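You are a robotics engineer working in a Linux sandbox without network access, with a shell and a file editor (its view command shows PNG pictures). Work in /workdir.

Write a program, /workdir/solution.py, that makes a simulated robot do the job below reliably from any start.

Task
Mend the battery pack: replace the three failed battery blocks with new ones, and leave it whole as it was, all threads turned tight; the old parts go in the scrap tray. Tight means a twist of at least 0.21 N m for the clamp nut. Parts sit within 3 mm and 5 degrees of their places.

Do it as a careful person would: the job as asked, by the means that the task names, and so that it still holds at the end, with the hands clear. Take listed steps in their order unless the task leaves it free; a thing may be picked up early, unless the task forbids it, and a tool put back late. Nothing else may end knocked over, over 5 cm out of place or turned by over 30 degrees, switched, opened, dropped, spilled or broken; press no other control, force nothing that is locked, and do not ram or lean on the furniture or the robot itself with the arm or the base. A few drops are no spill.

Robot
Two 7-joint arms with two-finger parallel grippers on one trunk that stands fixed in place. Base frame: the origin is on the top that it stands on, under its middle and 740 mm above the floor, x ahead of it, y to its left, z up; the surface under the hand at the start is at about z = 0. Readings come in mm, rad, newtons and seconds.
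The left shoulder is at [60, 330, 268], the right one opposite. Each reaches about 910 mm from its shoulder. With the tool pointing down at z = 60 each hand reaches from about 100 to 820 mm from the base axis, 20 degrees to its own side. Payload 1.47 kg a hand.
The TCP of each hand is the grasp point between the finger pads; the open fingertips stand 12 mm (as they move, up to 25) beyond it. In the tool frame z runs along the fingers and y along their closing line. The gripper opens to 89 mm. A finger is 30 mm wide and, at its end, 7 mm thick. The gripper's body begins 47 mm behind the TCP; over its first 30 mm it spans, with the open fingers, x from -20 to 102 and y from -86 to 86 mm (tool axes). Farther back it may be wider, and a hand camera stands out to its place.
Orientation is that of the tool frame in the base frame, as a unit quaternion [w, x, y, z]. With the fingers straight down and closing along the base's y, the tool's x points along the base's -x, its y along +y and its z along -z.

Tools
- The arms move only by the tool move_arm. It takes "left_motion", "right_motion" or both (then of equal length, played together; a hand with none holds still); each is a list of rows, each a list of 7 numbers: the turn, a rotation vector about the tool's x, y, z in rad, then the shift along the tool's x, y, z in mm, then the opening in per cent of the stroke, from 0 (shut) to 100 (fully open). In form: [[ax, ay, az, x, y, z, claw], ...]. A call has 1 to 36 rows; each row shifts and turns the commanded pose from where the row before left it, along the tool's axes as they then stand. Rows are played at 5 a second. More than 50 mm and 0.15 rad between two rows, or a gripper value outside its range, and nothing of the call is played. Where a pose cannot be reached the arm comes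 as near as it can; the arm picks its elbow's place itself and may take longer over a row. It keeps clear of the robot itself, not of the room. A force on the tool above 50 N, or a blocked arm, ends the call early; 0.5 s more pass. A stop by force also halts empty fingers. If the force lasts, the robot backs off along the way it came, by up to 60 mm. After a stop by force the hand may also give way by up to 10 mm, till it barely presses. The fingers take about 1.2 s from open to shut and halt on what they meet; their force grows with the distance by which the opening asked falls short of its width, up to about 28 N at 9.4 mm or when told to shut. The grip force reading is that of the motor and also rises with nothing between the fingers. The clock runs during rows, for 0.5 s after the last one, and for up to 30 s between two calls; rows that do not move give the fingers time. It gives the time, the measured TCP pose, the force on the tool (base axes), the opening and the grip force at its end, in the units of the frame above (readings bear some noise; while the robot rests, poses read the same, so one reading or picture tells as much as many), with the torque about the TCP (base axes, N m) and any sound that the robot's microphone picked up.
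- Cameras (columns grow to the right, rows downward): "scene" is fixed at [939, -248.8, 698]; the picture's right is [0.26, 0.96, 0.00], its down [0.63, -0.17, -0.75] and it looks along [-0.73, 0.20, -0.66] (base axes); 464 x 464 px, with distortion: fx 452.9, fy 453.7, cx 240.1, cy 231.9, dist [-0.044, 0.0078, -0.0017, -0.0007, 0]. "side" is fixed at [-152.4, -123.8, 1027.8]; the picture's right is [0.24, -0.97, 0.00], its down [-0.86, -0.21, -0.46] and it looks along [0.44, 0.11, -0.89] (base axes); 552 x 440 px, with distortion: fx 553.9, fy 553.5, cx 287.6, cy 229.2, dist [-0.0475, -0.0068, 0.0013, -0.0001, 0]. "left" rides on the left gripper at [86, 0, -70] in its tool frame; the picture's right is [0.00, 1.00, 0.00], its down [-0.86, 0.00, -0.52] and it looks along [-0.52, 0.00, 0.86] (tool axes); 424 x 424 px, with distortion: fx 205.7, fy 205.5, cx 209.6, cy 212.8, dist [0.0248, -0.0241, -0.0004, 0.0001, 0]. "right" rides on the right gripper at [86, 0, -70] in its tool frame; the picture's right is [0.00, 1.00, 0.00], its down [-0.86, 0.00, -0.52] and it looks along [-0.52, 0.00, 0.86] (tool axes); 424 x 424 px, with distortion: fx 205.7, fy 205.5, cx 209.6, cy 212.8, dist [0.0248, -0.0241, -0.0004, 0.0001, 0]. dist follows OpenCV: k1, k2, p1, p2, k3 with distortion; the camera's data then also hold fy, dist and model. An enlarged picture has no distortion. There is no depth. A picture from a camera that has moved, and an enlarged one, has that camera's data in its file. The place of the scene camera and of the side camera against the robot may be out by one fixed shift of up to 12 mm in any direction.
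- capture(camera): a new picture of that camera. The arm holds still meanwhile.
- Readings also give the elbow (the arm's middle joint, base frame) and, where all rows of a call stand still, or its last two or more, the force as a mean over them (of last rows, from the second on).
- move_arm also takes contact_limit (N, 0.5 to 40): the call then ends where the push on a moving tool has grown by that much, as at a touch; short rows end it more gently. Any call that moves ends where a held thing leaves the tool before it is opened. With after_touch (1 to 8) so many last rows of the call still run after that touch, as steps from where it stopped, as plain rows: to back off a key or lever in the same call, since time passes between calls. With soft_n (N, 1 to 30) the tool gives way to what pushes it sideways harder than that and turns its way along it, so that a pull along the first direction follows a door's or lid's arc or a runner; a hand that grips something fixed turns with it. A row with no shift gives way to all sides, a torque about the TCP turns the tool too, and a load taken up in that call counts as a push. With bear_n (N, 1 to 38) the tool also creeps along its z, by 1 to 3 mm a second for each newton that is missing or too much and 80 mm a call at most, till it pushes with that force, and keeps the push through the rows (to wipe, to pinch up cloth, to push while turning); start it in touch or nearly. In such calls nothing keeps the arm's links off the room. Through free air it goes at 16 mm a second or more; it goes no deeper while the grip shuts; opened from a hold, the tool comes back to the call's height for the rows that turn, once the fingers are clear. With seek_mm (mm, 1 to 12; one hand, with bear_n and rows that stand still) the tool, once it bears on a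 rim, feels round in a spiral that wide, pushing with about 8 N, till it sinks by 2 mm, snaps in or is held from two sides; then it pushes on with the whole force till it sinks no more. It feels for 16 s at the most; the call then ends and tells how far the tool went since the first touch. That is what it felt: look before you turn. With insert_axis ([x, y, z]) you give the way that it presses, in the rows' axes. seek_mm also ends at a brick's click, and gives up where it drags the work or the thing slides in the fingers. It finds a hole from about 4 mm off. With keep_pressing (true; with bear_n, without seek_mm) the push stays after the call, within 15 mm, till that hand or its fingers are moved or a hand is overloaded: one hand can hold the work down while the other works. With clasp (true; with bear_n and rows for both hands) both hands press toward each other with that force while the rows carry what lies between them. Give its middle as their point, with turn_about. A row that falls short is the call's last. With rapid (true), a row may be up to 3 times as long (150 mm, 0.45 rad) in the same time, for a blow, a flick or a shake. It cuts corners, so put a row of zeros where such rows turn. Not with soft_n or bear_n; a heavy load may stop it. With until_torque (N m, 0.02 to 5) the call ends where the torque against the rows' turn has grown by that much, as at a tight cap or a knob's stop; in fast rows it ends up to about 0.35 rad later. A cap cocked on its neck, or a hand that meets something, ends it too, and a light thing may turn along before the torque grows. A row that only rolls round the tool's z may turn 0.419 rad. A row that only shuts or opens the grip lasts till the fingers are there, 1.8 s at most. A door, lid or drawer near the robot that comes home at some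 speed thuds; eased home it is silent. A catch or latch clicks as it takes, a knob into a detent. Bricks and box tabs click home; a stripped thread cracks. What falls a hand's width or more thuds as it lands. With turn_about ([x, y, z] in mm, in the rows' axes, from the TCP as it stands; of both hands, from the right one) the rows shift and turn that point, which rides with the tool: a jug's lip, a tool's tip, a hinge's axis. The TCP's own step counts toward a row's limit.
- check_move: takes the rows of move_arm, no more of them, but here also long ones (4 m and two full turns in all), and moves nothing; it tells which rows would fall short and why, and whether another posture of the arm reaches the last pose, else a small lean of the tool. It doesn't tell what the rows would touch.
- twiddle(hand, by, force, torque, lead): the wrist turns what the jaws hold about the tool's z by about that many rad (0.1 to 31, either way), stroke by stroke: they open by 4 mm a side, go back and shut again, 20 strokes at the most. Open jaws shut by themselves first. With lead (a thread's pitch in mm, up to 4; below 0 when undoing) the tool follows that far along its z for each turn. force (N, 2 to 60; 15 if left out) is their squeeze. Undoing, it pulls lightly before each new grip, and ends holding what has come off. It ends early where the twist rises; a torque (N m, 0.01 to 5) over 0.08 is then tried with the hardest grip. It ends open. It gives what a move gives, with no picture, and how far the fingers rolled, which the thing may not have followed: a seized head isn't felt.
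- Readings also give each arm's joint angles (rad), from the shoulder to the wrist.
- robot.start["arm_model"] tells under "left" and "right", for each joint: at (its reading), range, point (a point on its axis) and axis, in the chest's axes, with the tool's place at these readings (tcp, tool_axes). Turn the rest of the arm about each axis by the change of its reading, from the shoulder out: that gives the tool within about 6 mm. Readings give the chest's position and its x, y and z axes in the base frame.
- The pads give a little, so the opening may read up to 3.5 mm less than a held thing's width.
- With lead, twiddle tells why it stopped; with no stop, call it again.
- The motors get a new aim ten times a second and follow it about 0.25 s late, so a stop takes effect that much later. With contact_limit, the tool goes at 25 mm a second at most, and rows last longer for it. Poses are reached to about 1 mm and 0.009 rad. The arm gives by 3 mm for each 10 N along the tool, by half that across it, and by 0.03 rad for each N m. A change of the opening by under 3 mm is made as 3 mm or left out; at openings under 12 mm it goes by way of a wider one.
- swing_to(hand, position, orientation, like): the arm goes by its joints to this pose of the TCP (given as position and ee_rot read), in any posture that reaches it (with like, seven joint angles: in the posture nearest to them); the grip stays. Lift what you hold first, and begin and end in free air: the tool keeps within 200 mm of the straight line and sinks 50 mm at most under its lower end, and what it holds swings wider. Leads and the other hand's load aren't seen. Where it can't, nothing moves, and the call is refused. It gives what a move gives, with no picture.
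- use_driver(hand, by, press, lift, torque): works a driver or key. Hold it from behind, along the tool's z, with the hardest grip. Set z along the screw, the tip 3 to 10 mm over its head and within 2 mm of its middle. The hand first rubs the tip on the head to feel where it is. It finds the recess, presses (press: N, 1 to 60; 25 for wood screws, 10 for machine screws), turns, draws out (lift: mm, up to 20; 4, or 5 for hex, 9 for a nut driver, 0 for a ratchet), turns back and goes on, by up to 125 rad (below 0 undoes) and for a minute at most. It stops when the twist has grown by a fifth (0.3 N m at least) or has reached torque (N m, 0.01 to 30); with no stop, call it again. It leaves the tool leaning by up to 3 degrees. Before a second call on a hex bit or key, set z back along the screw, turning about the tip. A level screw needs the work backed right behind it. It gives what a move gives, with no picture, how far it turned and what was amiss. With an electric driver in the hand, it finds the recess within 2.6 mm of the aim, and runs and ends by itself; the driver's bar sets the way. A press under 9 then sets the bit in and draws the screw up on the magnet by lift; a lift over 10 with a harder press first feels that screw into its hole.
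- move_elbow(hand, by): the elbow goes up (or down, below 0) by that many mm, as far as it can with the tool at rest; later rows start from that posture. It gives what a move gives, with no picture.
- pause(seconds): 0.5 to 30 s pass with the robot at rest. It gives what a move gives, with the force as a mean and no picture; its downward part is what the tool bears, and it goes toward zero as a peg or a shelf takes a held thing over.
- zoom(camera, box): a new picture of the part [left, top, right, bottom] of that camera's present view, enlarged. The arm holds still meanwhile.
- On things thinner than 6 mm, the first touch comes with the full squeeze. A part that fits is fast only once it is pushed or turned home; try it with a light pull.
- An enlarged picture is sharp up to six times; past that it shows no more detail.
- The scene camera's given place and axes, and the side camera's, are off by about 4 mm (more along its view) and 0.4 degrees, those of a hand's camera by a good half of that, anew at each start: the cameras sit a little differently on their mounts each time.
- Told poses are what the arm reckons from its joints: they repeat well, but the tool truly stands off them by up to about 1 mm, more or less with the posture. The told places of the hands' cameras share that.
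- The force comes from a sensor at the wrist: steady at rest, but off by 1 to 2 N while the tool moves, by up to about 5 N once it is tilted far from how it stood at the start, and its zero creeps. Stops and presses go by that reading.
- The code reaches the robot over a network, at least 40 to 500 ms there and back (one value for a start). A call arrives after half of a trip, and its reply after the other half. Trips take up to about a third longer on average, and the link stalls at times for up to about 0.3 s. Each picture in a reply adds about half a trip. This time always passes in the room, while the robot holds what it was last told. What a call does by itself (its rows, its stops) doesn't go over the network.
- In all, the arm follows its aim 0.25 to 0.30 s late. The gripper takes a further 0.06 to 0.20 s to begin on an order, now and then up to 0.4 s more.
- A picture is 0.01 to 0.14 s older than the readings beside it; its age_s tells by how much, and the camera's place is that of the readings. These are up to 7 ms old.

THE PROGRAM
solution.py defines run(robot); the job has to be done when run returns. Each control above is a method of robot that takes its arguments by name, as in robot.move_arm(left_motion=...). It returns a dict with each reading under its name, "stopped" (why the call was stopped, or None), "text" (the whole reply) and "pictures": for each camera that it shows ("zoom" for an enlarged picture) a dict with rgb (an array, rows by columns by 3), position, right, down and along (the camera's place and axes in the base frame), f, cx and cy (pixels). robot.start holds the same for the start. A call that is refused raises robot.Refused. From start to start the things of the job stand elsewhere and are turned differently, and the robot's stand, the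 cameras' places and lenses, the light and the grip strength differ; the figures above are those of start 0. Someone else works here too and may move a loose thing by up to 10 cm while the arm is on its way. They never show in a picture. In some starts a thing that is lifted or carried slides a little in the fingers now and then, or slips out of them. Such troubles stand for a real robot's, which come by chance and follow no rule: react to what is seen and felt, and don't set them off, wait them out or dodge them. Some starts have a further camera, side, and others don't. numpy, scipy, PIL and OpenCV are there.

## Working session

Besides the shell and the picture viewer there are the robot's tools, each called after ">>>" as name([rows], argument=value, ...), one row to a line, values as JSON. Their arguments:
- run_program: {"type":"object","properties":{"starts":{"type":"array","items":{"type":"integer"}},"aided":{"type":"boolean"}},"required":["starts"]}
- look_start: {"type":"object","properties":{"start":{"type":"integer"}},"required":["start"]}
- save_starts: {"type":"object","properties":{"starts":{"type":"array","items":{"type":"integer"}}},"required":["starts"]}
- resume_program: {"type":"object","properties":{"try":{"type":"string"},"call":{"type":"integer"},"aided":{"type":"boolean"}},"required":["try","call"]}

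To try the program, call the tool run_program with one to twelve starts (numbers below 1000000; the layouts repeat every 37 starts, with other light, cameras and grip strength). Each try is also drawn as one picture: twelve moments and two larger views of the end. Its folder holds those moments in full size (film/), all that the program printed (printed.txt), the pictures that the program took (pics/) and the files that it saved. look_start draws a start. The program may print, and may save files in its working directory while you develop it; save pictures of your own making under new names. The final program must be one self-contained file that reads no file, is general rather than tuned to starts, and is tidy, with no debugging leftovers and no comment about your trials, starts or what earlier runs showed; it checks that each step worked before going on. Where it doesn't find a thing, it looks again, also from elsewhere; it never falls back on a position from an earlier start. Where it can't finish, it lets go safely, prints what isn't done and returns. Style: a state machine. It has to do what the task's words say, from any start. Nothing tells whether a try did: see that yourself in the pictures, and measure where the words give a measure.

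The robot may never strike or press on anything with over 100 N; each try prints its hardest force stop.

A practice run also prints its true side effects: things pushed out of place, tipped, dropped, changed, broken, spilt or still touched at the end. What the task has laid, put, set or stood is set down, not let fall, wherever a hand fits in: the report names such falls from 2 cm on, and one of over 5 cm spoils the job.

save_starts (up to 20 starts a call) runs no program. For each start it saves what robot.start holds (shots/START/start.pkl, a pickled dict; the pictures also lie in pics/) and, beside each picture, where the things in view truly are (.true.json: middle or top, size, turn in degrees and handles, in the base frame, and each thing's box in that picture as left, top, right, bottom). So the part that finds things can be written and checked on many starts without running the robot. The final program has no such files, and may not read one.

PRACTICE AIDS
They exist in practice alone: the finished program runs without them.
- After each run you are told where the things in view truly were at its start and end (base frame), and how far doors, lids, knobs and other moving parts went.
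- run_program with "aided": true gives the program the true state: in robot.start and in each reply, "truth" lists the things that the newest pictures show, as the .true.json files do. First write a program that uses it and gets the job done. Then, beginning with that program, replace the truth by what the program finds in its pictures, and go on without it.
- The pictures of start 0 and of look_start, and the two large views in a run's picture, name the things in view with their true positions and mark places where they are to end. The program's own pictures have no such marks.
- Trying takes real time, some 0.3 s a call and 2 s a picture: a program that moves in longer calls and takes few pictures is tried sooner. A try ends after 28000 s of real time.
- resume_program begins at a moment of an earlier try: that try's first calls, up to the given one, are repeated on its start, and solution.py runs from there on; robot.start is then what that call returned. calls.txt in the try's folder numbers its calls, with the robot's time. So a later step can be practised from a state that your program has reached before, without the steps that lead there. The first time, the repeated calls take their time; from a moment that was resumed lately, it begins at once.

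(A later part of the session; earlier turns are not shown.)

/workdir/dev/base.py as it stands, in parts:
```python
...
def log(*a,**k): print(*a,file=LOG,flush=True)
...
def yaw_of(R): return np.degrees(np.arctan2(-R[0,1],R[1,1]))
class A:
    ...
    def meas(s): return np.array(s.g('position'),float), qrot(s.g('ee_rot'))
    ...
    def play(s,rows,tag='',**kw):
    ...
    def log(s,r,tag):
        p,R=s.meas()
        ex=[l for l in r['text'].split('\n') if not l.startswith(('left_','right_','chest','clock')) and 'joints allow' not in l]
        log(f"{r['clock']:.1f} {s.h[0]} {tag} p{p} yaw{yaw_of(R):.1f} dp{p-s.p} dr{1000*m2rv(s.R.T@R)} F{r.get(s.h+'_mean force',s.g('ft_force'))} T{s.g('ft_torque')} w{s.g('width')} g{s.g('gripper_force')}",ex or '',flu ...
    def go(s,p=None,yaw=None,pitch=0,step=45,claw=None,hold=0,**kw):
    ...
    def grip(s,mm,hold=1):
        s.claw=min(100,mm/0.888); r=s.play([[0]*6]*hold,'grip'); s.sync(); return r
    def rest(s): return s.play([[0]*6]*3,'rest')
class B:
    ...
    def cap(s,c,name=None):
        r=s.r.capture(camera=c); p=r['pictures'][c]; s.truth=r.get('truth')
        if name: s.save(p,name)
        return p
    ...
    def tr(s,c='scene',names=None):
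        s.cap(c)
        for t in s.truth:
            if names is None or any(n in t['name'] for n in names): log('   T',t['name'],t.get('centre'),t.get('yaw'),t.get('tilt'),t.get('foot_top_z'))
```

```bash
cd /workdir; ls; ls runs; ls dev; cat dev/base.py; cat dev/meas.py; cat tools_mont.py
```

```text
dev
pics
runs
shots
solution.py
start0
tmp
tools_mont.py
tools_truth.py
002_start0
003_start0
004_start0
004_start1
004_start10
005_start1
006_start1
007_start1
008_start0
008_start10
008_start12
008_start13
008_start16
008_start18
008_start19
008_start2
008_start3
008_start5
008_start7
008_start8
base.py
e1.py
e2.py
e3.py
e4.py
e5.py
e6.py
e7.py
meas.py
import numpy as np, cv2, pickle, time
from scipy.spatial.transform import Rotation as Rot
np.set_printoptions(precision=2,suppress=True)
LOG=open('log.txt','w')
def log(*a,**k): print(*a,file=LOG,flush=True)
def qrot(q): return Rot.from_quat([q[1],q[2],q[3],q[0]]).as_matrix()
def rv2m(v): return Rot.from_rotvec(v).as_matrix()
def m2rv(R): return Rot.from_matrix(R).as_rotvec()
def down(yaw=0.0, pitch=0.0):
    return Rot.from_euler('z',yaw,degrees=True).as_matrix() @ np.diag([-1.,1,-1]) @ Rot.from_euler('y',pitch,degrees=True).as_matrix()
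def yaw_of(R): return np.degrees(np.arctan2(-R[0,1],R[1,1]))
class A:
    def __init__(s,b,h):
        s.b=b; s.h=h; s.sync(); s.claw=0 if b.last[h+'_gripper_force']>5 else min(100,max(0,b.last[h+'_width']/0.888))
    def g(s,k): return s.b.last[s.h+'_'+k]
    def meas(s): return np.array(s.g('position'),float), qrot(s.g('ee_rot'))
    def sync(s): s.p,s.R=s.meas()
    def yaw(s):
        y=yaw_of(s.R); c=135 if s.h=='left' else -135
        return (y-c+180)%360-180+c
    def play(s,rows,tag='',**kw):
        rows=[[float(x) for x in r] if len(r)==7 else [float(x) for x in r]+[float(s.claw)] for r in rows]
        for i in range(0,len(rows),36):
            ch=rows[i:i+36]
            r=s.b.r.move_arm(**{s.h+'_motion':ch},**kw); s.b.last.update(r)
            for w in ch:
                s.p=s.p+s.R@np.array(w[3:6]); s.R=s.R@rv2m(w[:3])
            s.claw=ch[-1][6]
            s.log(r,tag+(str(kw) if kw else ''))
            if r['stopped'] or 'bear_n' in kw or 'soft_n' in kw: s.sync(); break
        return r
    def log(s,r,tag):
        p,R=s.meas()
        ex=[l for l in r['text'].split('\n') if not l.startswith(('left_','right_','chest','clock')) and 'joints allow' not in l]
        log(f"{r['clock']:.1f} {s.h[0]} {tag} p{p} yaw{yaw_of(R):.1f} dp{p-s.p} dr{1000*m2rv(s.R.T@R)} F{r.get(s.h+'_mean force',s.g('ft_force'))} T{s.g('ft_torque')} w{s.g('width')} g{s.g('gripper_force')}",ex or '',flush=True)
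    def go(s,p=None,yaw=None,pitch=0,step=45,claw=None,hold=0,**kw):
        p=s.p if p is None else np.array(p,float)
        y0=s.yaw(); yaw=y0 if yaw is None else yaw
        E=m2rv(down(y0).T@s.R); E1=np.array([0,np.radians(pitch),0])
        if claw is not None: s.claw=claw
        n=int(max(1,np.ceil(np.linalg.norm(p-s.p)/step),np.ceil((abs(np.radians(yaw-y0))+np.linalg.norm(E-E1))/0.145)))
        rows=[];pc,Rc=s.p,s.R
        for i in range(1,n+1):
            t=i/n; pn=s.p+(p-s.p)*t; Rn=down(y0+(yaw-y0)*t)@rv2m(E+(E1-E)*t)
            rows.append([*m2rv(Rc.T@Rn),*(Rc.T@(pn-pc))]); pc,Rc=pn,Rn
        return s.play(rows+[[0]*6]*hold,'go',**kw)
    def grip(s,mm,hold=1):
        s.claw=min(100,mm/0.888); r=s.play([[0]*6]*hold,'grip'); s.sync(); return r
    def rest(s): return s.play([[0]*6]*3,'rest')
class B:
    def __init__(s, robot):
        s.r=robot; s.last=dict(robot.start); s.L=A(s,'left'); s.R=A(s,'right')
    def save(s,pic,name):
        cv2.imwrite(name+'.png',pic['rgb'][:,:,::-1]); d=dict(pic); d['last']={k:v for k,v in s.last.items() if k.startswith(('left_','right_'))}; d['truth']=getattr(s,'truth',None); pickle.dump(d,open(name+'.pkl','wb'))
    def cap(s,c,name=None):
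        r=s.r.capture(camera=c); p=r['pictures'][c]; s.truth=r.get('truth')
        if name: s.save(p,name)
        return p
    def zoom(s,c,box,name=None):
        r=s.r.zoom(camera=c,box=[int(b) for b in box]); p=r['pictures']['zoom']; s.truth=r.get('truth')
        if name: s.save(p,name)
        return p
    def zat(s,c,P,half,name,pic=None):
        pic=pic or s.cap(c)
        d=np.array(P,float)-pic['position']; z=d@pic['along']
        u=pic['cx']+pic['f']*(d@pic['right'])/z; v=pic['cy']+pic['f']*(d@pic['down'])/z
        H,W=pic['rgb'].shape[:2]
        u=np.clip(u,half,W-half); v=np.clip(v,half,H-half)
        return s.zoom(c,[u-half,v-half,u+half,v+half],name)
    def tr(s,c='scene',names=None):
        s.cap(c)
        for t in s.truth:
            if names is None or any(n in t['name'] for n in names): log('   T',t['name'],t.get('centre'),t.get('yaw'),t.get('tilt'),t.get('foot_top_z'))
import pickle,cv2,numpy as np
def load(p): return pickle.load(open(p+'.pkl','rb'))
def proj(pic,P):
    d=np.asarray(P,float)-pic['position']; z=d@pic['along']; x=d@pic['right']/z; y=d@pic['down']/z
    if 'dist' in pic:
        k1,k2,p1,p2,k3=pic['dist']; r=x*x+y*y; g=1+r*(k1+r*(k2+r*k3))
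        x,y=x*g+2*p1*x*y+p2*(r+2*x*x), y*g+p1*(r+2*y*y)+2*p2*x*y
    return np.stack([pic['cx']+pic['f']*x,pic['cy']+pic.get('fy',pic['f'])*y],-1)
def rect(pic,c,z,half,s=6,grid=5,U=(0,1,0),V=(1,0,0)):
    a=np.arange(-half[0]*s,half[0]*s+1)/s; b=np.arange(-half[1]*s,half[1]*s+1)/s
    A,Bv=np.meshgrid(a,b); P=np.array([c[0],c[1],z])+A[...,None]*np.array(U)+Bv[...,None]*np.array(V)
    uv=proj(pic,P).astype(np.float32); im=cv2.remap(pic['rgb'][:,:,::-1].copy(),uv[...,0],uv[...,1],cv2.INTER_CUBIC)
    ov=im.copy()
    for k in range(-half[0]//grid*grid,half[0]+1,grid):
        x=int((k+half[0])*s); cv2.line(ov,(x,0),(x,im.shape[0]),(255,255,0) if k%10==0 else (160,160,160),1)
        if k%10==0: cv2.putText(im,str(k),(x+1,10),0,0.35,(255,255,255))
    for k in range(-half[1]//grid*grid,half[1]+1,grid):
        y=int((k+half[1])*s); cv2.line(ov,(0,y),(im.shape[1],y),(255,255,0) if k%10==0 else (160,160,160),1)
        if k%10==0: cv2.putText(im,str(k),(1,y-1),0,0.35,(255,255,255))
    return cv2.addWeighted(im,0.65,ov,0.35,0)
import sys, cv2, numpy as np
def mont(files, out, cols=4, scale=1.0, labels=None):
    ims=[cv2.imread(f) if isinstance(f,str) else f for f in files]
    ims=[cv2.resize(i,None,fx=scale,fy=scale,interpolation=cv2.INTER_CUBIC if scale>1 else cv2.INTER_AREA) for i in ims]
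    h=max(i.shape[0] for i in ims); w=max(i.shape[1] for i in ims)
    rows=(len(ims)+cols-1)//cols
    M=np.zeros((rows*h,cols*w,3),np.uint8)
    for k,i in enumerate(ims):
        M[(k//cols)*h:(k//cols)*h+i.shape[0],(k%cols)*w:(k%cols)*w+i.shape[1]]=i
        if labels: cv2.putText(M,str(labels[k]),((k%cols)*w+4,(k//cols)*h+16),0,0.55,(0,255,255),2)
    cv2.imwrite(out,M)
if __name__=='__main__':
    mont(sys.argv[4:],sys.argv[1],int(sys.argv[2]),float(sys.argv[3]),[f.split('/')[-1][:-4] for f in sys.argv[4:]])
```

```bash
cd /workdir; cat dev/e7.py; cat tools_truth.py; ls runs/008_start0; grep -i -E "stopped|short" runs/008_start10/log.txt | cut -c1-400
```

```text
def yaw2(s):
    y=yaw_of(s.R); j=np.degrees(s.g('joint angles')[6]); c=y-j if s.h=='left' else y+j
    return y
def spin(a,deg):
    n=int(np.ceil(abs(np.radians(deg))/0.41)); a.play([[0,0,-np.radians(deg)/n,0,0,0]]*n,'spin')
def run(robot):
    b=B(robot); L,R=b.L,b.R
    T=robot.start['truth']; pickle.dump(T,open('truth.pkl','wb'))
    c=[t for t in T if t['name']=='clamp bar'][0]['centre']; x,y=c[:2]
    log('J',L.g('joint angles'),R.g('joint angles'))
    L.go([L.p[0]-30,L.p[1],380],0); R.go([R.p[0]-30,R.p[1],380],0)
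    L.go([270,260,380],0); R.go([270,-260,380],0)
    log('J',L.g('joint angles'),R.g('joint angles'))
    b.cap('left','ovL0'); b.cap('right','ovR0')
    L.go([430,260,380],0); R.go([430,-260,380],0)
    b.cap('left','ovL1'); b.cap('right','ovR1')
    L.go([270,330,380],0); R.go([270,-330,380],0)
    for a in (L,R):
        home=a.p.copy()
        a.go([x,y,290],0); b.zoom(a.h,[70,10,350,290],f'cal{a.h}0')
        a.go([x,y,200],0)
        j=a.g('joint angles')[6]; s=(1 if j<0 else -1)*(1 if a.h=='left' else -1)
        for k in range(4):
            if k: spin(a,90*s)
            b.zoom(a.h,[40,0,380,340],f'cal{a.h}{k+1}')
            log('J',a.g('joint angles'))
        a.play([[0,0,0,0,0,-45]]*2); spin(a,-270*s); a.go(home,0)
    if any(t.get('centre')==[201.,297.,33.] for t in T):
        a=L; a.go([300,150,200],0); a.rest(); a.sync()
        rng=np.random.default_rng(0)
        for k in range(8):
            a.go(np.array([300,150,200])+rng.normal(size=3)*30,rng.normal()*20+20); a.rest()
        for k in range(8):
            d=rng.normal()*0.004; e=rng.normal(size=2)*0.5
            a.play([[0,0,0.04,0,0,-4],[0,0,-0.04+d,e[0],e[1],4]],'outback'); a.rest()
        for P,yw in [((183,342),-39),((133,215),66),((130,220),83),((201,297),-53),((195,310),63),((86,124),-66),((76,107),-31),((206,418),102),((410,550),19)]:
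            for yy in (yw,yw+180):
                p0,R0=a.p,a.R; y0=a.yaw(); rows=[]
                yy=(yy+45)%360-45
                for (p,yv) in [([*P,200],y0),([*P,200],(y0+yy)/2),([*P,200],yy),([*P,62],yy)]:
                    Rn=down(yv); rows.append([*m2rv(R0.T@Rn),*(R0.T@(np.array(p)-p0)),40.]); p0,R0=np.array(p,float),Rn
                r=robot.check_move(left_motion=[[float(v) for v in w] for w in rows])
                log('CHECK',P,yy,{k:v for k,v in r.items() if k not in('pictures','truth')})
import json,glob,sys,pickle
import numpy as np
def truth(i):
    T={}
    for f in glob.glob(f'shots/{i}/pics/*.true.json'):
        for t in json.load(open(f))['things']:
            p=t.get('centre',t.get('top'))
            T[(t['name'],tuple(p))]=t
    return list(T.values())
if __name__=='__main__':
  for i in map(int,sys.argv[1:]):
    T=truth(i)
    s=pickle.load(open(f'shots/{i}/start.pkl','rb'))
    print('---',i,list(s['pictures']), s['left_position'],s['right_position'],s['chest position'], s['pictures']['scene']['position'])
    g=lambda n:[t for t in T if t['name']==n]
    print(' clamp',[(t['centre'],t['yaw']) for t in g('clamp bar')],'red',[(t['centre']) for t in g('red bus bar')],'tray',[(t.get('top',t.get('centre')),t['yaw'],t['size']) for t in g('scrap tray')],'leaf',[(t['centre'],t['yaw']) for t in g('leaflet')])
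    print(' new',[(t['centre'],t['yaw']) for t in g('battery block') if t['centre'][2]<g('failed battery block')[0]['centre'][2]-2])
    print(' failed',[(t['centre'],t['yaw']) for t in g('failed battery block')], 'others',set(t['name'] for t in T)-{'clamp bar','red bus bar','black bus bar','scrap tray','leaflet','battery block','failed battery block','clamp nut'})
calleft0.pkl
calleft0.png
calleft1.pkl
calleft1.png
calleft2.pkl
calleft2.png
calleft3.pkl
calleft3.png
calleft4.pkl
calleft4.png
calls.txt
calright0.pkl
calright0.png
calright1.pkl
calright1.png
calright2.pkl
calright2.png
calright3.pkl
calright3.png
calright4.pkl
calright4.png
film
film.png
log.txt
ovL0.pkl
ovL0.png
ovL1.pkl
ovL1.png
ovR0.pkl
ovR0.png
ovR1.pkl
ovR1.png
pics
printed.txt
solution.py
truth.pkl
38.3 r go p[365.1 -59.9 245.1] yaw0.0 dp[ 0.1  0.1 45.1] dr[2. 2. 0.] F[0.1, -0.3, -0.1] T[0.04, 0.0, 0.0] w88.7 g0.1 ["right hand out of reach, approached as far as the arm can: row 2 (row 2: the arm would meet the robot's body; short by 45.0 mm and 0.0 rad)"]
```

```bash
cd /workdir; python tools_mont.py tmp/m1.png 4 1.0 runs/008_start0/ovL0.png runs/008_start0/ovR0.png runs/008_start0/ovL1.png runs/008_start0/ovR1.png runs/008_start0/calleft0.png runs/008_start0/calleft1.png runs/008_start0/calleft2.png runs/008_start0/calleft3.png; grep -E "^J" runs/008_start10/log.txt | head -12; python tools_truth.py 0 1 2 3 4 5 6 7 8 9 | grep -E "^ (clamp|new)" | cut -c1-250
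```

```text
J [0.454, 0.093, 0.187, 1.909, -0.019, 1.141, -2.492] [-1.038, -0.386, 0.833, 2.098, 0.29, 1.319, 2.822]
J [0.398, -0.838, -0.044, 2.269, -0.03, 1.709, -2.777] [-0.738, -1.065, 0.461, 2.238, 0.421, 1.887, 2.782]
J [0.747, 0.113, 0.166, 1.988, -0.023, 1.04, -2.218]
J [0.796, 0.113, 0.113, 1.99, -0.012, 1.042, -0.653]
J [0.846, 0.112, 0.059, 1.991, -0.003, 1.038, 0.909]
J [0.899, 0.108, 0.007, 1.995, -0.002, 1.033, 2.484]
J [-0.963, -1.155, 1.124, 2.126, 0.979, 1.696, 3.061]
J [-0.787, -0.843, 1.162, 2.159, 0.761, 1.45, 1.656]
J [-0.52, -0.513, 1.07, 2.196, 0.471, 1.25, 0.325]
J [-0.199, -0.337, 0.831, 2.215, 0.269, 1.171, -1.08]
 clamp [([315.0, -10.0, 80.0], -90.0)] red [[353.0, -10.0, 84.0]] tray [([295.0, -340.0, 4.0], -90.0, [192.0, 232.0])] leaf [([556.0, -5.0, 133.0], -88.0)]
 new [([201.0, 297.0, 33.0], -143.0), ([116.0, 73.0, 33.0], 34.0), ([374.0, 286.0, 33.0], -106.0)]
 clamp [([365.0, 40.0, 80.0], -90.0)] red [[403.0, 40.0, 84.0]] tray [([345.0, -290.0, 4.0], -90.0, [192.0, 232.0])] leaf []
 new [([419.0, 282.0, 33.0], 151.0), ([275.0, 282.0, 33.0], 175.0), ([326.0, 476.0, 33.0], 0.0)]
 clamp [([365.0, -60.0, 80.0], -90.0)] red [[403.0, -60.0, 84.0]] tray [([345.0, -390.0, 4.0], -90.0, [192.0, 232.0])] leaf []
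 new [([480.0, 45.0, 33.0], -38.0), ([430.0, 154.0, 33.0], -120.0), ([238.0, 227.0, 33.0], -69.0)]
 clamp [([365.0, -10.0, 80.0], -90.0)] red [[403.0, -10.0, 84.0]] tray [([345.0, -340.0, 4.0], -90.0, [192.0, 232.0]), ([345.0, -340.0, 20.0], -90.0, [200.0, 240.0, 40.0])] leaf []
 new [([489.0, 30.0, 33.0], -147.0), ([456.0, 393.0, 33.0], -165.0), ([183.0, 342.0, 33.0], -129.0)]
 clamp [([365.0, -60.0, 80.0], -90.0)] red [[403.0, -60.0, 84.0]] tray [([345.0, -390.0, 4.0], -90.0, [192.0, 232.0]), ([345.0, -390.0, 20.0], -90.0, [200.0, 240.0, 40.0])] leaf []
 new [([375.0, 395.0, 33.0], 133.0), ([246.0, 299.0, 33.0], -96.0), ([327.0, 202.0, 33.0], 150.0)]
 clamp [([315.0, 40.0, 80.0], -90.0)] red [[353.0, 40.0, 84.0]] tray [([295.0, -290.0, 4.0], -90.0, [192.0, 232.0])] leaf [([587.0, -61.0, 133.0], -92.0)]
 new [([438.0, 322.0, 33.0], -31.0), ([344.0, 234.0, 33.0], 85.0), ([76.0, 107.0, 33.0], -121.0)]
 clamp [([315.0, -10.0, 80.0], -90.0)] red [[353.0, -10.0, 84.0]] tray [([295.0, -340.0, 4.0], -90.0, [192.0, 232.0])] leaf [([570.0, -138.0, 133.0], -92.0)]
 new [([206.0, 418.0, 33.0], 12.0), ([375.0, 430.0, 33.0], -125.0), ([263.0, 273.0, 33.0], -154.0)]
 clamp [([315.0, 40.0, 80.0], -90.0)] red [[353.0, 40.0, 84.0]] tray [([295.0, -290.0, 4.0], -90.0, [192.0, 232.0])] leaf [([587.0, -44.0, 133.0], -91.0)]
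 new [([300.0, 260.0, 33.0], -126.0), ([410.0, 550.0, 33.0], -71.0), ([433.0, 233.0, 33.0], 163.0)]
 clamp [([365.0, -60.0, 80.0], -90.0)] red [[403.0, -60.0, 84.0]] tray [([345.0, -390.0, 4.0], -90.0, [192.0, 232.0])] leaf [([556.0, -27.0, 133.0], -90.0)]
 new [([344.0, 248.0, 33.0], 105.0), ([452.0, 353.0, 33.0], -84.0), ([188.0, -4.0, 33.0], 28.0)]
 clamp [([365.0, 40.0, 80.0], -90.0)] red [[403.0, 40.0, 84.0]] tray [([345.0, -290.0, 4.0], -90.0, [192.0, 232.0])] leaf []
 new [([497.0, 324.0, 33.0], -132.0), ([487.0, 214.0, 33.0], -156.0), ([362.0, 364.0, 33.0], 176.0)]
```

View /workdir/tmp/m1.png

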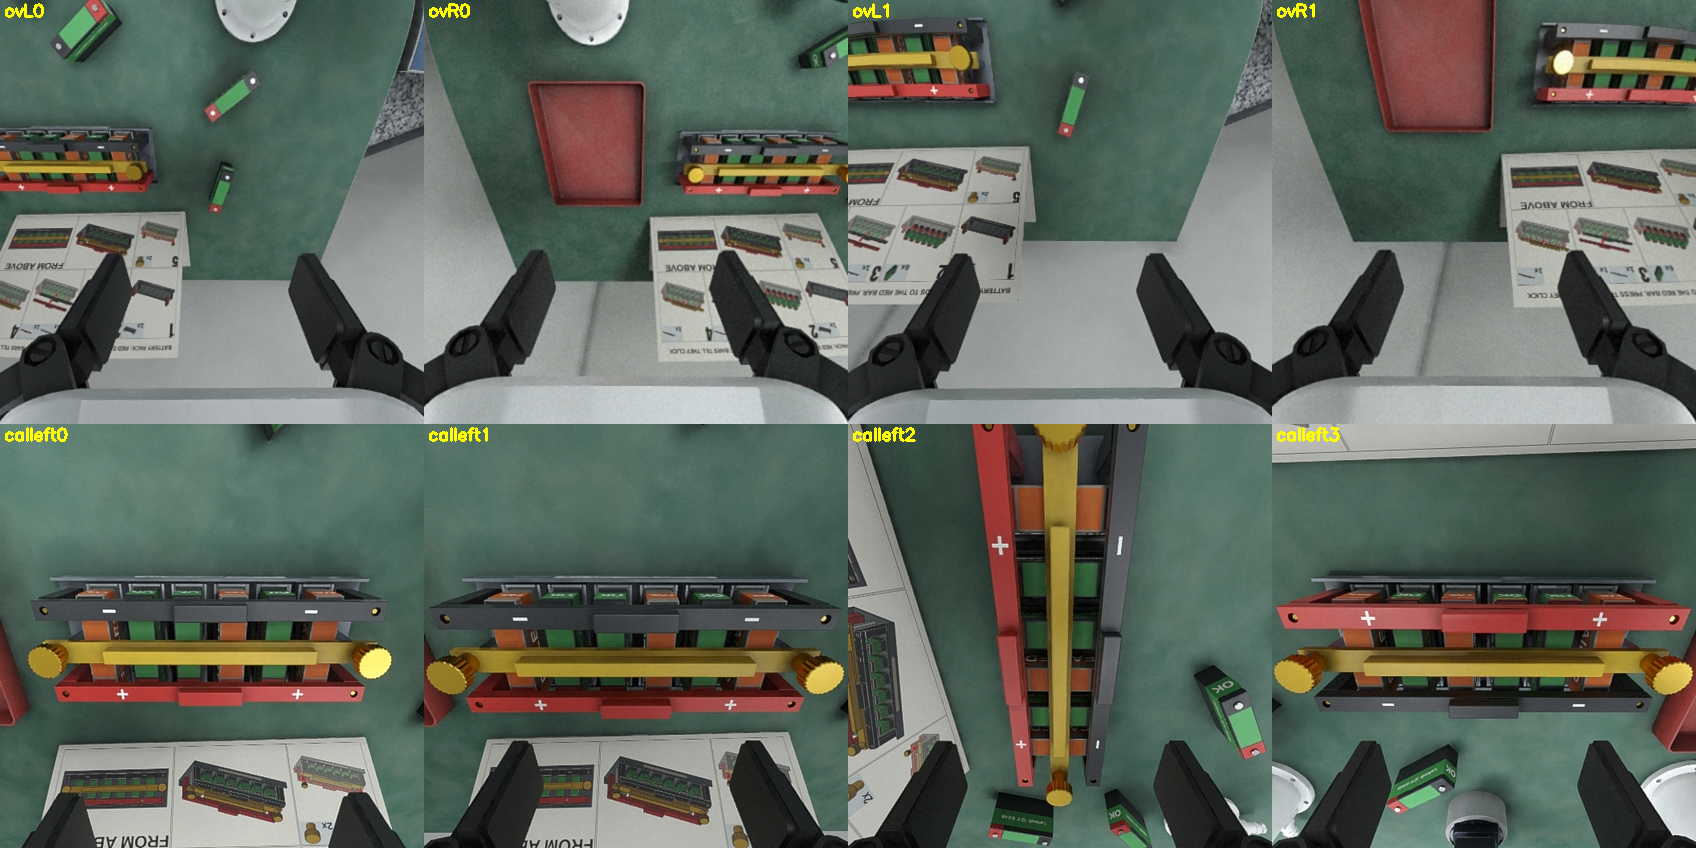

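```bash
cd /workdir; tail -32 runs/007_start1/log.txt | cut -c1-190; cat dev/e6.py; tail -3 runs/007_start1/calls.txt | cut -c1-200
```

```text
300.7 r grip p[ 364.3 -137.9  167.8] yaw0.1 dp[ 0.2  0.  -0.9] dr[ 7.99  8.01 -0.05] F[0.34, -0.04, -0.03] T[-0.01, 0.07, -0.01] w28.1 g0.0 ['stops so far: 2, the hardest at 50 N']
301.7 r go p[365.5 -64.3 169.9] yaw-0.5 dp[ 0.5  0.7 -0.1] dr[-4. -4.  8.] F[0.5, 0.0, 0.0] T[-0.01, 0.08, 0.0] w28.1 g0.0 ['stops so far: 2, the hardest at 50 N']
302.7 r go p[365.6 -64.5 115.5] yaw-0.5 dp[0.6 0.5 0.5] dr[-6. -2.  8.] F[0.0, 0.1, -0.2] T[-0.01, -0.01, 0.0] w28.1 g0.0 ['stops so far: 2, the hardest at 50 N']
306.6 r down{'contact_limit': 6} p[365.7 -64.1  67.5] yaw-0.3 dp[0.7 0.9 0.5] dr[-8. -4.  6.] F[0.2, 0.1, 0.1] T[-0.03, 0.03, -0.01] w28.1 g0.0 ['stops so far: 2, the hardest at 50 N']
307.9 r grip p[365.7 -64.4  67.6] yaw-0.2 dp[0.7 0.6 0.6] dr[-8. -4.  4.] F[0.37, -0.56, 0.48] T[-0.05, 0.07, 0.06] w25.2 g27.6 ['stops so far: 2, the hardest at 50 N']
310.1 r pull p[365.7 -64.4  75.5] yaw-0.3 dp[ 0.03  0.06 -0.1 ] dr[ 2.   -0.01  2.  ] F[0.19, -0.28, -3.39] T[0.0, 0.04, -0.02] w24.8 g28.1 ['stops so far: 2, the hardest at 50 N']
311.3 r go p[364.8 -64.8 169.8] yaw-0.3 dp[-0.2  0.2 -0.2] dr[2.01 4.   2.02] F[0.3, 0.1, -3.6] T[-0.02, 0.04, -0.01] w24.8 g27.8 ['stops so far: 2, the hardest at 50 N']
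312.5 r rest p[365.  -64.7 169.7] yaw-0.3 dp[ 0.   0.3 -0.3] dr[2.   2.   2.02] F[0.19, 0.1, -3.36] T[-0.02, 0.09, -0.01] w24.8 g28.0 ['stops so far: 2, the hardest at 50 N']
315.4 r go p[ 346.  -338.9  171.1] yaw-0.3 dp[1.  1.1 1.1] dr[4.   1.99 2.02] F[0.1, 0.3, -3.2] T[-0.06, 0.01, 0.01] w24.8 g27.8 ['stops so far: 2, the hardest at 50 N']
316.6 r go p[ 346.1 -339.2   74.5] yaw-0.3 dp[1.1 0.8 1.5] dr[2.   2.   2.02] F[0.5, -0.2, -3.2] T[0.0, 0.07, 0.0] w24.8 g27.9 ['stops so far: 2, the hardest at 50 N']
318.8 r touch{'contact_limit': 3} p[ 345.6 -338.8   66.2] yaw-0.3 dp[0.6 1.2 8.2] dr[2.   2.   2.02] F[0.2, 0.2, -3.0] T[-0.03, 0.04, 0.01] w24.8 g27.8 ['stops so far: 2, the hardest at 50 N
320.0 r grip p[ 345.7 -338.9   66.1] yaw-0.3 dp[ 0.1 -0.1 -0.1] dr[0. 0. 0.] F[0.24, 0.14, -0.52] T[-0.06, 0.02, 0.01] w41.6 g0.0 ['stops so far: 2, the hardest at 50 N']
321.2 r go p[ 345.6 -338.9  195.9] yaw-0.3 dp[-0.1  0.  -0.2] dr[ 2.   -0.01  0.  ] F[0.3, 0.3, 0.8] T[-0.07, 0.05, -0.01] w41.6 g0.1 ['stops so far: 2, the hardest at 50 N']
324.0 r go p[433.7 -65.6 149.3] yaw0.2 dp[-1.3 -0.6 -0.7] dr[ 2. -2. -4.] F[0.2, 0.1, 0.1] T[-0.03, 0.04, -0.01] w41.6 g0.0 ['stops so far: 2, the hardest at 50 N']
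331.5 r go p[364.2 -90.9 168.8] yaw90.2 dp[-0.8 -0.9 -1.2] dr[ 5.66  2.83 -2.83] F[0.6, 0.5, 0.3] T[-0.07, 0.08, 0.0] w41.6 g0.1 ['stops so far: 2, the hardest at 50 N']
332.9 r go p[363.7  18.9 148.6] yaw90.2 dp[-1.3 -1.1 -1.4] dr[-0.    5.66 -2.83] F[-0.2, 0.0, -0.1] T[0.01, -0.03, -0.01] w41.6 g0.2 ['stops so far: 2, the hardest at 50 N']
334.8 r go p[189.4 -81.4 128.4] yaw90.0 dp[-0.6 -1.4 -1.6] dr[ 2.83 -2.83  0.  ] F[0.2, -0.1, 0.1] T[-0.01, 0.04, 0.0] w88.4 g0.1 ['stops so far: 2, the hardest at 50 N']
338.0 r go p[ 228.6 -101.6  128. ] yaw-179.7 dp[-1.4 -1.6 -2. ] dr[ 0. -2. -6.] F[0.2, 0.4, 0.1] T[-0.09, 0.03, -0.01] w88.4 g0.0 ['stops so far: 2, the hardest at 50 N']
343.2 r go p[ 258.4 -101.3  128.2] yaw0.2 dp[-1.6 -1.3 -1.8] dr[ 0. -2. -4.] F[0.1, 0.1, 0.2] T[-0.04, 0.02, -0.01] w88.4 g0.0 ['stops so far: 2, the hardest at 50 N']
344.6 r go p[258.6  18.7 128. ] yaw-0.0 dp[-1.4 -1.3 -2. ] dr[ 6. -2. -0.] F[0.1, 0.3, 0.1] T[-0.04, 0.02, -0.01] w88.4 g0.1 ['stops so far: 2, the hardest at 50 N']
346.6 r go p[ 148.9 -171.9  128. ] yaw0.0 dp[-1.1 -1.9 -2. ] dr[-2. -4.  0.] F[-0.2, 0.0, 0.3] T[-0.02, -0.01, -0.02] w88.4 g0.0 ['stops so far: 2, the hardest at 50 N']
351.8 l go p[250.  249.8 200.4] yaw-0.1 dp[ 0.  -0.2  0.4] dr[-0.  4.  2.] F[0.2, -0.2, -0.4] T[0.05, 0.03, 0.01] w44.8 g0.0 ['stops so far: 2, the hardest at 50 N']
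359.1 r go p[248.1 -61.3 197.6] yaw90.0 dp[-1.9 -1.3 -2.4] dr[ 2.83  5.66 -0.  ] F[0.0, 0.1, 0.2] T[-0.04, -0.01, 0.0] w88.4 g0.0 ['stops so far: 2, the hardest at 50 N']
def setdown(a,xy,z,op,up=130):
    a.go([xy[0],xy[1],a.p[2]]); a.go([xy[0],xy[1],z+8])
    a.play([[0,0,0,0,0,1.5]]*10,'touch',contact_limit=3)
    a.grip(op); a.go(a.p+[0,0,up])
def run(robot):
    b=B(robot); L,R=b.L,b.R
    x,y=365,40
    R.grip(28.3); R.go([x,y-105,170],0); R.go([x,y-105,115])
    b.zoom('right',[150,150,270,370],'fing28')
    R.play([[0,0,0,0,0,3]]*16,'down',contact_limit=6)
    b.zoom('right',[110,130,310,330],'blk_open')
    R.grip(0); b.zoom('right',[110,130,310,330],'blk_grip')
    R.play([[0,0,0,0,0,-2]]*4+[[0]*6]*3,'pull')
    R.go([x,y-105,170]); R.rest(); b.cap('right','blk_up')
    setdown(R,[345,-340],65,42)
    R.go([x+70,y-105,150],0)
    b.zat('right',[x,y-115,20],80,'pock1')
    R.go([x,y-130,170],-270); b.zat('right',[x,y-115,30],80,'pock3')
    R.go([x,y-20,150],-270); b.zat('right',[x,y-115,30],80,'pock4')
    R.go([190,y-120,130],-270,claw=100); b.zat('right',[190,y-160,10],80,'bars0'); b.zat('right',[190,y-60,10],80,'bars1')
    R.go([230,y-140,130],-180,pitch=0); b.zat('right',[190,y-160,10],80,'bars2')
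    R.go([260,y-140,130],0,pitch=0); b.zat('right',[190,y-160,10],80,'bars3')
    R.go([260,y-20,130],0,pitch=0); b.zat('right',[190,y-20,10],80,'bars4')
    R.go([150,-170,130],0,pitch=0); b.zat('right',[170,-170,15],40,'nut0')
    L.go([250,250,200],0); R.go([250,-60,200],-270); b.zat('right',[250,250,200],60,'finger_side')
212 359.1 s move_arm
213 359.1 s capture
214 359.2 s zoom
```

```bash
cd /workdir; cat > dev/e8.py <<'EOF'
def fine(a,p,yaw,n=4):
    p=np.array(p,float); off=np.zeros(3); oy=0
    for k in range(n):
        a.go(p+off+[0,0,4],yaw+oy+(2 if k else 0)); a.go(p+off,yaw+oy); m,R=a.meas()
        e=p-m; ey=(yaw-yaw_of(R)+180)%360-180
        if np.abs(e[:2]).max()<0.4 and abs(ey)<0.2: break
def get(b,name,near,c='scene'):
    b.cap(c); T=[t for t in b.truth if t['name']==name and 'centre' in t]
    t=min(T,key=lambda t:np.linalg.norm(np.array(t['centre'][:2])-near)); log('   T',name,t['centre'],t['yaw'],t.get('tilt'),t.get('foot_top_z')); return t
def run(robot):
    b=B(robot); L,R=b.L,b.R
    x,y=365,40
    R.go([250,-200,260],-270); R.play([[0,0,-0.3927,0,0,0]]*12); R.go([250,-330,260],0)
    b.tr('side' if 0 else 'scene')
    t=get(b,'battery block',[275,282])
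    c=t['centre']; yw=(t['yaw']+90+45)%360-45
    L.go([c[0],c[1],170],yw,claw=50); L.go([c[0],c[1],100]); L.play([[0,0,0,0,0,3.3]]*12,'down',contact_limit=6)
    L.grip(0); L.go(L.p+[0,0,110]); L.go([x,y-105,175],0); L.rest()
    b.cap('left','new_hover'); b.tr('left',['battery'])
    fine(L,[x,y-105,150],0)
    L.go([x,y-105,105]); b.cap('left','new_in')
    L.play([[0,0,0,0,0,3]]*15,'ins',contact_limit=6); L.rest()
    b.tr('left',['battery'])
    L.play([[0,0,0,0,0,1.5]]*10,'ins',contact_limit=12); L.rest()
    b.tr('left',['battery'])
    L.grip(28.5); L.rest(); L.go(L.p+[0,0,110]); b.tr('left',['battery'])
    for name,xx,v in (('red bus bar',190,38),('black bus bar',240,-38)):
        t=get(b,name,[xx,21]); c=t['centre']; yw=90+(t['yaw']+90+90)%180-90
        L.go([c[0],c[1],150],yw,claw=35); fine(L,[c[0],c[1],70],yw); L.play([[0,0,0,0,0,3]]*13,'down',contact_limit=6); L.grip(0)
        L.go(L.p+[0,0,130]); L.go([x+v,y,160],90); fine(L,[x+v,y,125],90); L.rest()
        b.cap('left',name[:3]+'_hover'); get(b,name,[x+v,y],'left')
        L.play([[0,0,0,0,0,1.5]]*24,'ins',contact_limit=3); L.rest(); get(b,name,[x+v,y],'left')
        for lim in (5,6,8):
            L.play([[0,0,0,0,0,1.2]]*6,'ins',contact_limit=lim); L.rest(); get(b,name,[x+v,y],'left')
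        L.grip(27); L.go(L.p+[0,0,60]); get(b,name,[x+v,y],'left')
    t=get(b,'clamp bar',[141,22]); c=t['centre']; yw=90+(t['yaw']+90+90)%180-90
    L.go([c[0],c[1],150],yw,claw=32); fine(L,[c[0],c[1],70],yw); L.play([[0,0,0,0,0,3]]*12,'down',contact_limit=6); L.grip(0)
    L.go(L.p+[0,0,130]); L.go([x,y,160],90); fine(L,[x,y,128],90); L.rest()
    b.cap('left','clamp_hover'); get(b,'clamp bar',[x,y],'left')
    L.play([[0,0,0,0,0,1.5]]*24,'ins',contact_limit=4); L.rest(); get(b,'clamp bar',[x,y],'left')
    L.grip(24); L.go(L.p+[0,0,60]); get(b,'clamp bar',[x,y],'left')
    t=get(b,'clamp nut',[200,201]); c=t['centre']
    L.go([c[0],c[1],160],270,claw=45); fine(L,[c[0],c[1],70],270); L.play([[0,0,0,0,0,2.8]]*10,'down',contact_limit=6); L.grip(0)
    L.go(L.p+[0,0,120]); L.go([x,y+140,160],270); fine(L,[x,y+140,135],270); get(b,'clamp nut',[x,y+140],'left')
    L.play([[0,0,0,0,0,1.5]]*12,'ins',contact_limit=3); L.rest(); get(b,'clamp nut',[x,y+140],'left')
    b.cap('left','nut_on')
EOF
cat dev/base.py dev/e8.py > solution.py
```

```text
(no output)
```

>>> resume_program(try="007_start1", call=214, aided=true)

```text
start 1: the program ran to its end; ended at 524 s after 136 calls; force stops 0; side effects: bp nut is still touched; picture: runs/009_start1/film.png
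truly, at the start (base frame, mm): battery block middle [419.0, 282.0, 33.0], turned 151.0 degrees; battery block middle [365.0, 103.0, 39.0], turned -90.0 degrees; battery block middle [275.0, 282.0, 33.0], turned 175.0 degrees; battery block middle [365.0, 19.0, 39.0], turned -90.0 degrees; battery block middle [365.0, -23.0, 39.0], turned -90.0 degrees; battery block middle [326.0, 476.0, 33.0], turned 0.0 degrees; clamp bar middle [365.0, 40.0, 80.0], turned -90.0 degrees; red bus bar middle [403.0, 40.0, 84.0], turned -90.0 degrees; black bus bar middle [327.0, 40.0, 84.0], turned -90.0 degrees; clamp nut middle [365.0, 180.0, 91.0], turned -90.0 degrees; clamp nut middle [365.0, -100.0, 91.0], turned -90.0 degrees; failed battery block middle [365.0, 145.0, 39.0], turned -90.0 degrees; failed battery block middle [365.0, 61.0, 39.0], turned -90.0 degrees; failed battery block middle [365.0, -65.0, 39.0], turned -90.0 degrees; scrap tray top [345.0, -290.0, 4.0], turned -90.0 degrees; battery cradle middle [365.0, 40.0, 43.0], turned -90.0 degrees
truly, at the end (base frame, mm): battery block middle [419.0, 282.0, 33.0], turned 151.0 degrees; battery block middle [365.0, 103.0, 39.0], turned -90.0 degrees; battery block middle [365.0, -65.0, 39.0], turned -90.0 degrees; battery block middle [365.0, 19.0, 39.0], turned -90.0 degrees; battery block middle [365.0, -23.0, 39.0], turned -90.0 degrees; battery block middle [326.0, 476.0, 33.0], turned 0.0 degrees; clamp bar middle [365.0, 39.0, 80.0], turned -90.0 degrees; red bus bar middle [213.0, 1.0, 12.0], turned -90.0 degrees; black bus bar middle [240.0, 21.0, 12.0], turned -90.0 degrees; clamp nut middle [365.0, 180.0, 98.0], turned 5.0 degrees; clamp nut middle [170.0, -170.0, 15.0], turned -89.0 degrees;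 failed battery block middle [365.0, 145.0, 39.0], turned -90.0 degrees; failed battery block middle [365.0, 61.0, 39.0], turned -90.0 degrees; failed battery block middle [345.0, -339.0, 37.0], turned -90.0 degrees; scrap tray top [345.0, -290.0, 4.0], turned -90.0 degrees; battery cradle middle [365.0, 40.0, 43.0], turned -90.0 degrees
```

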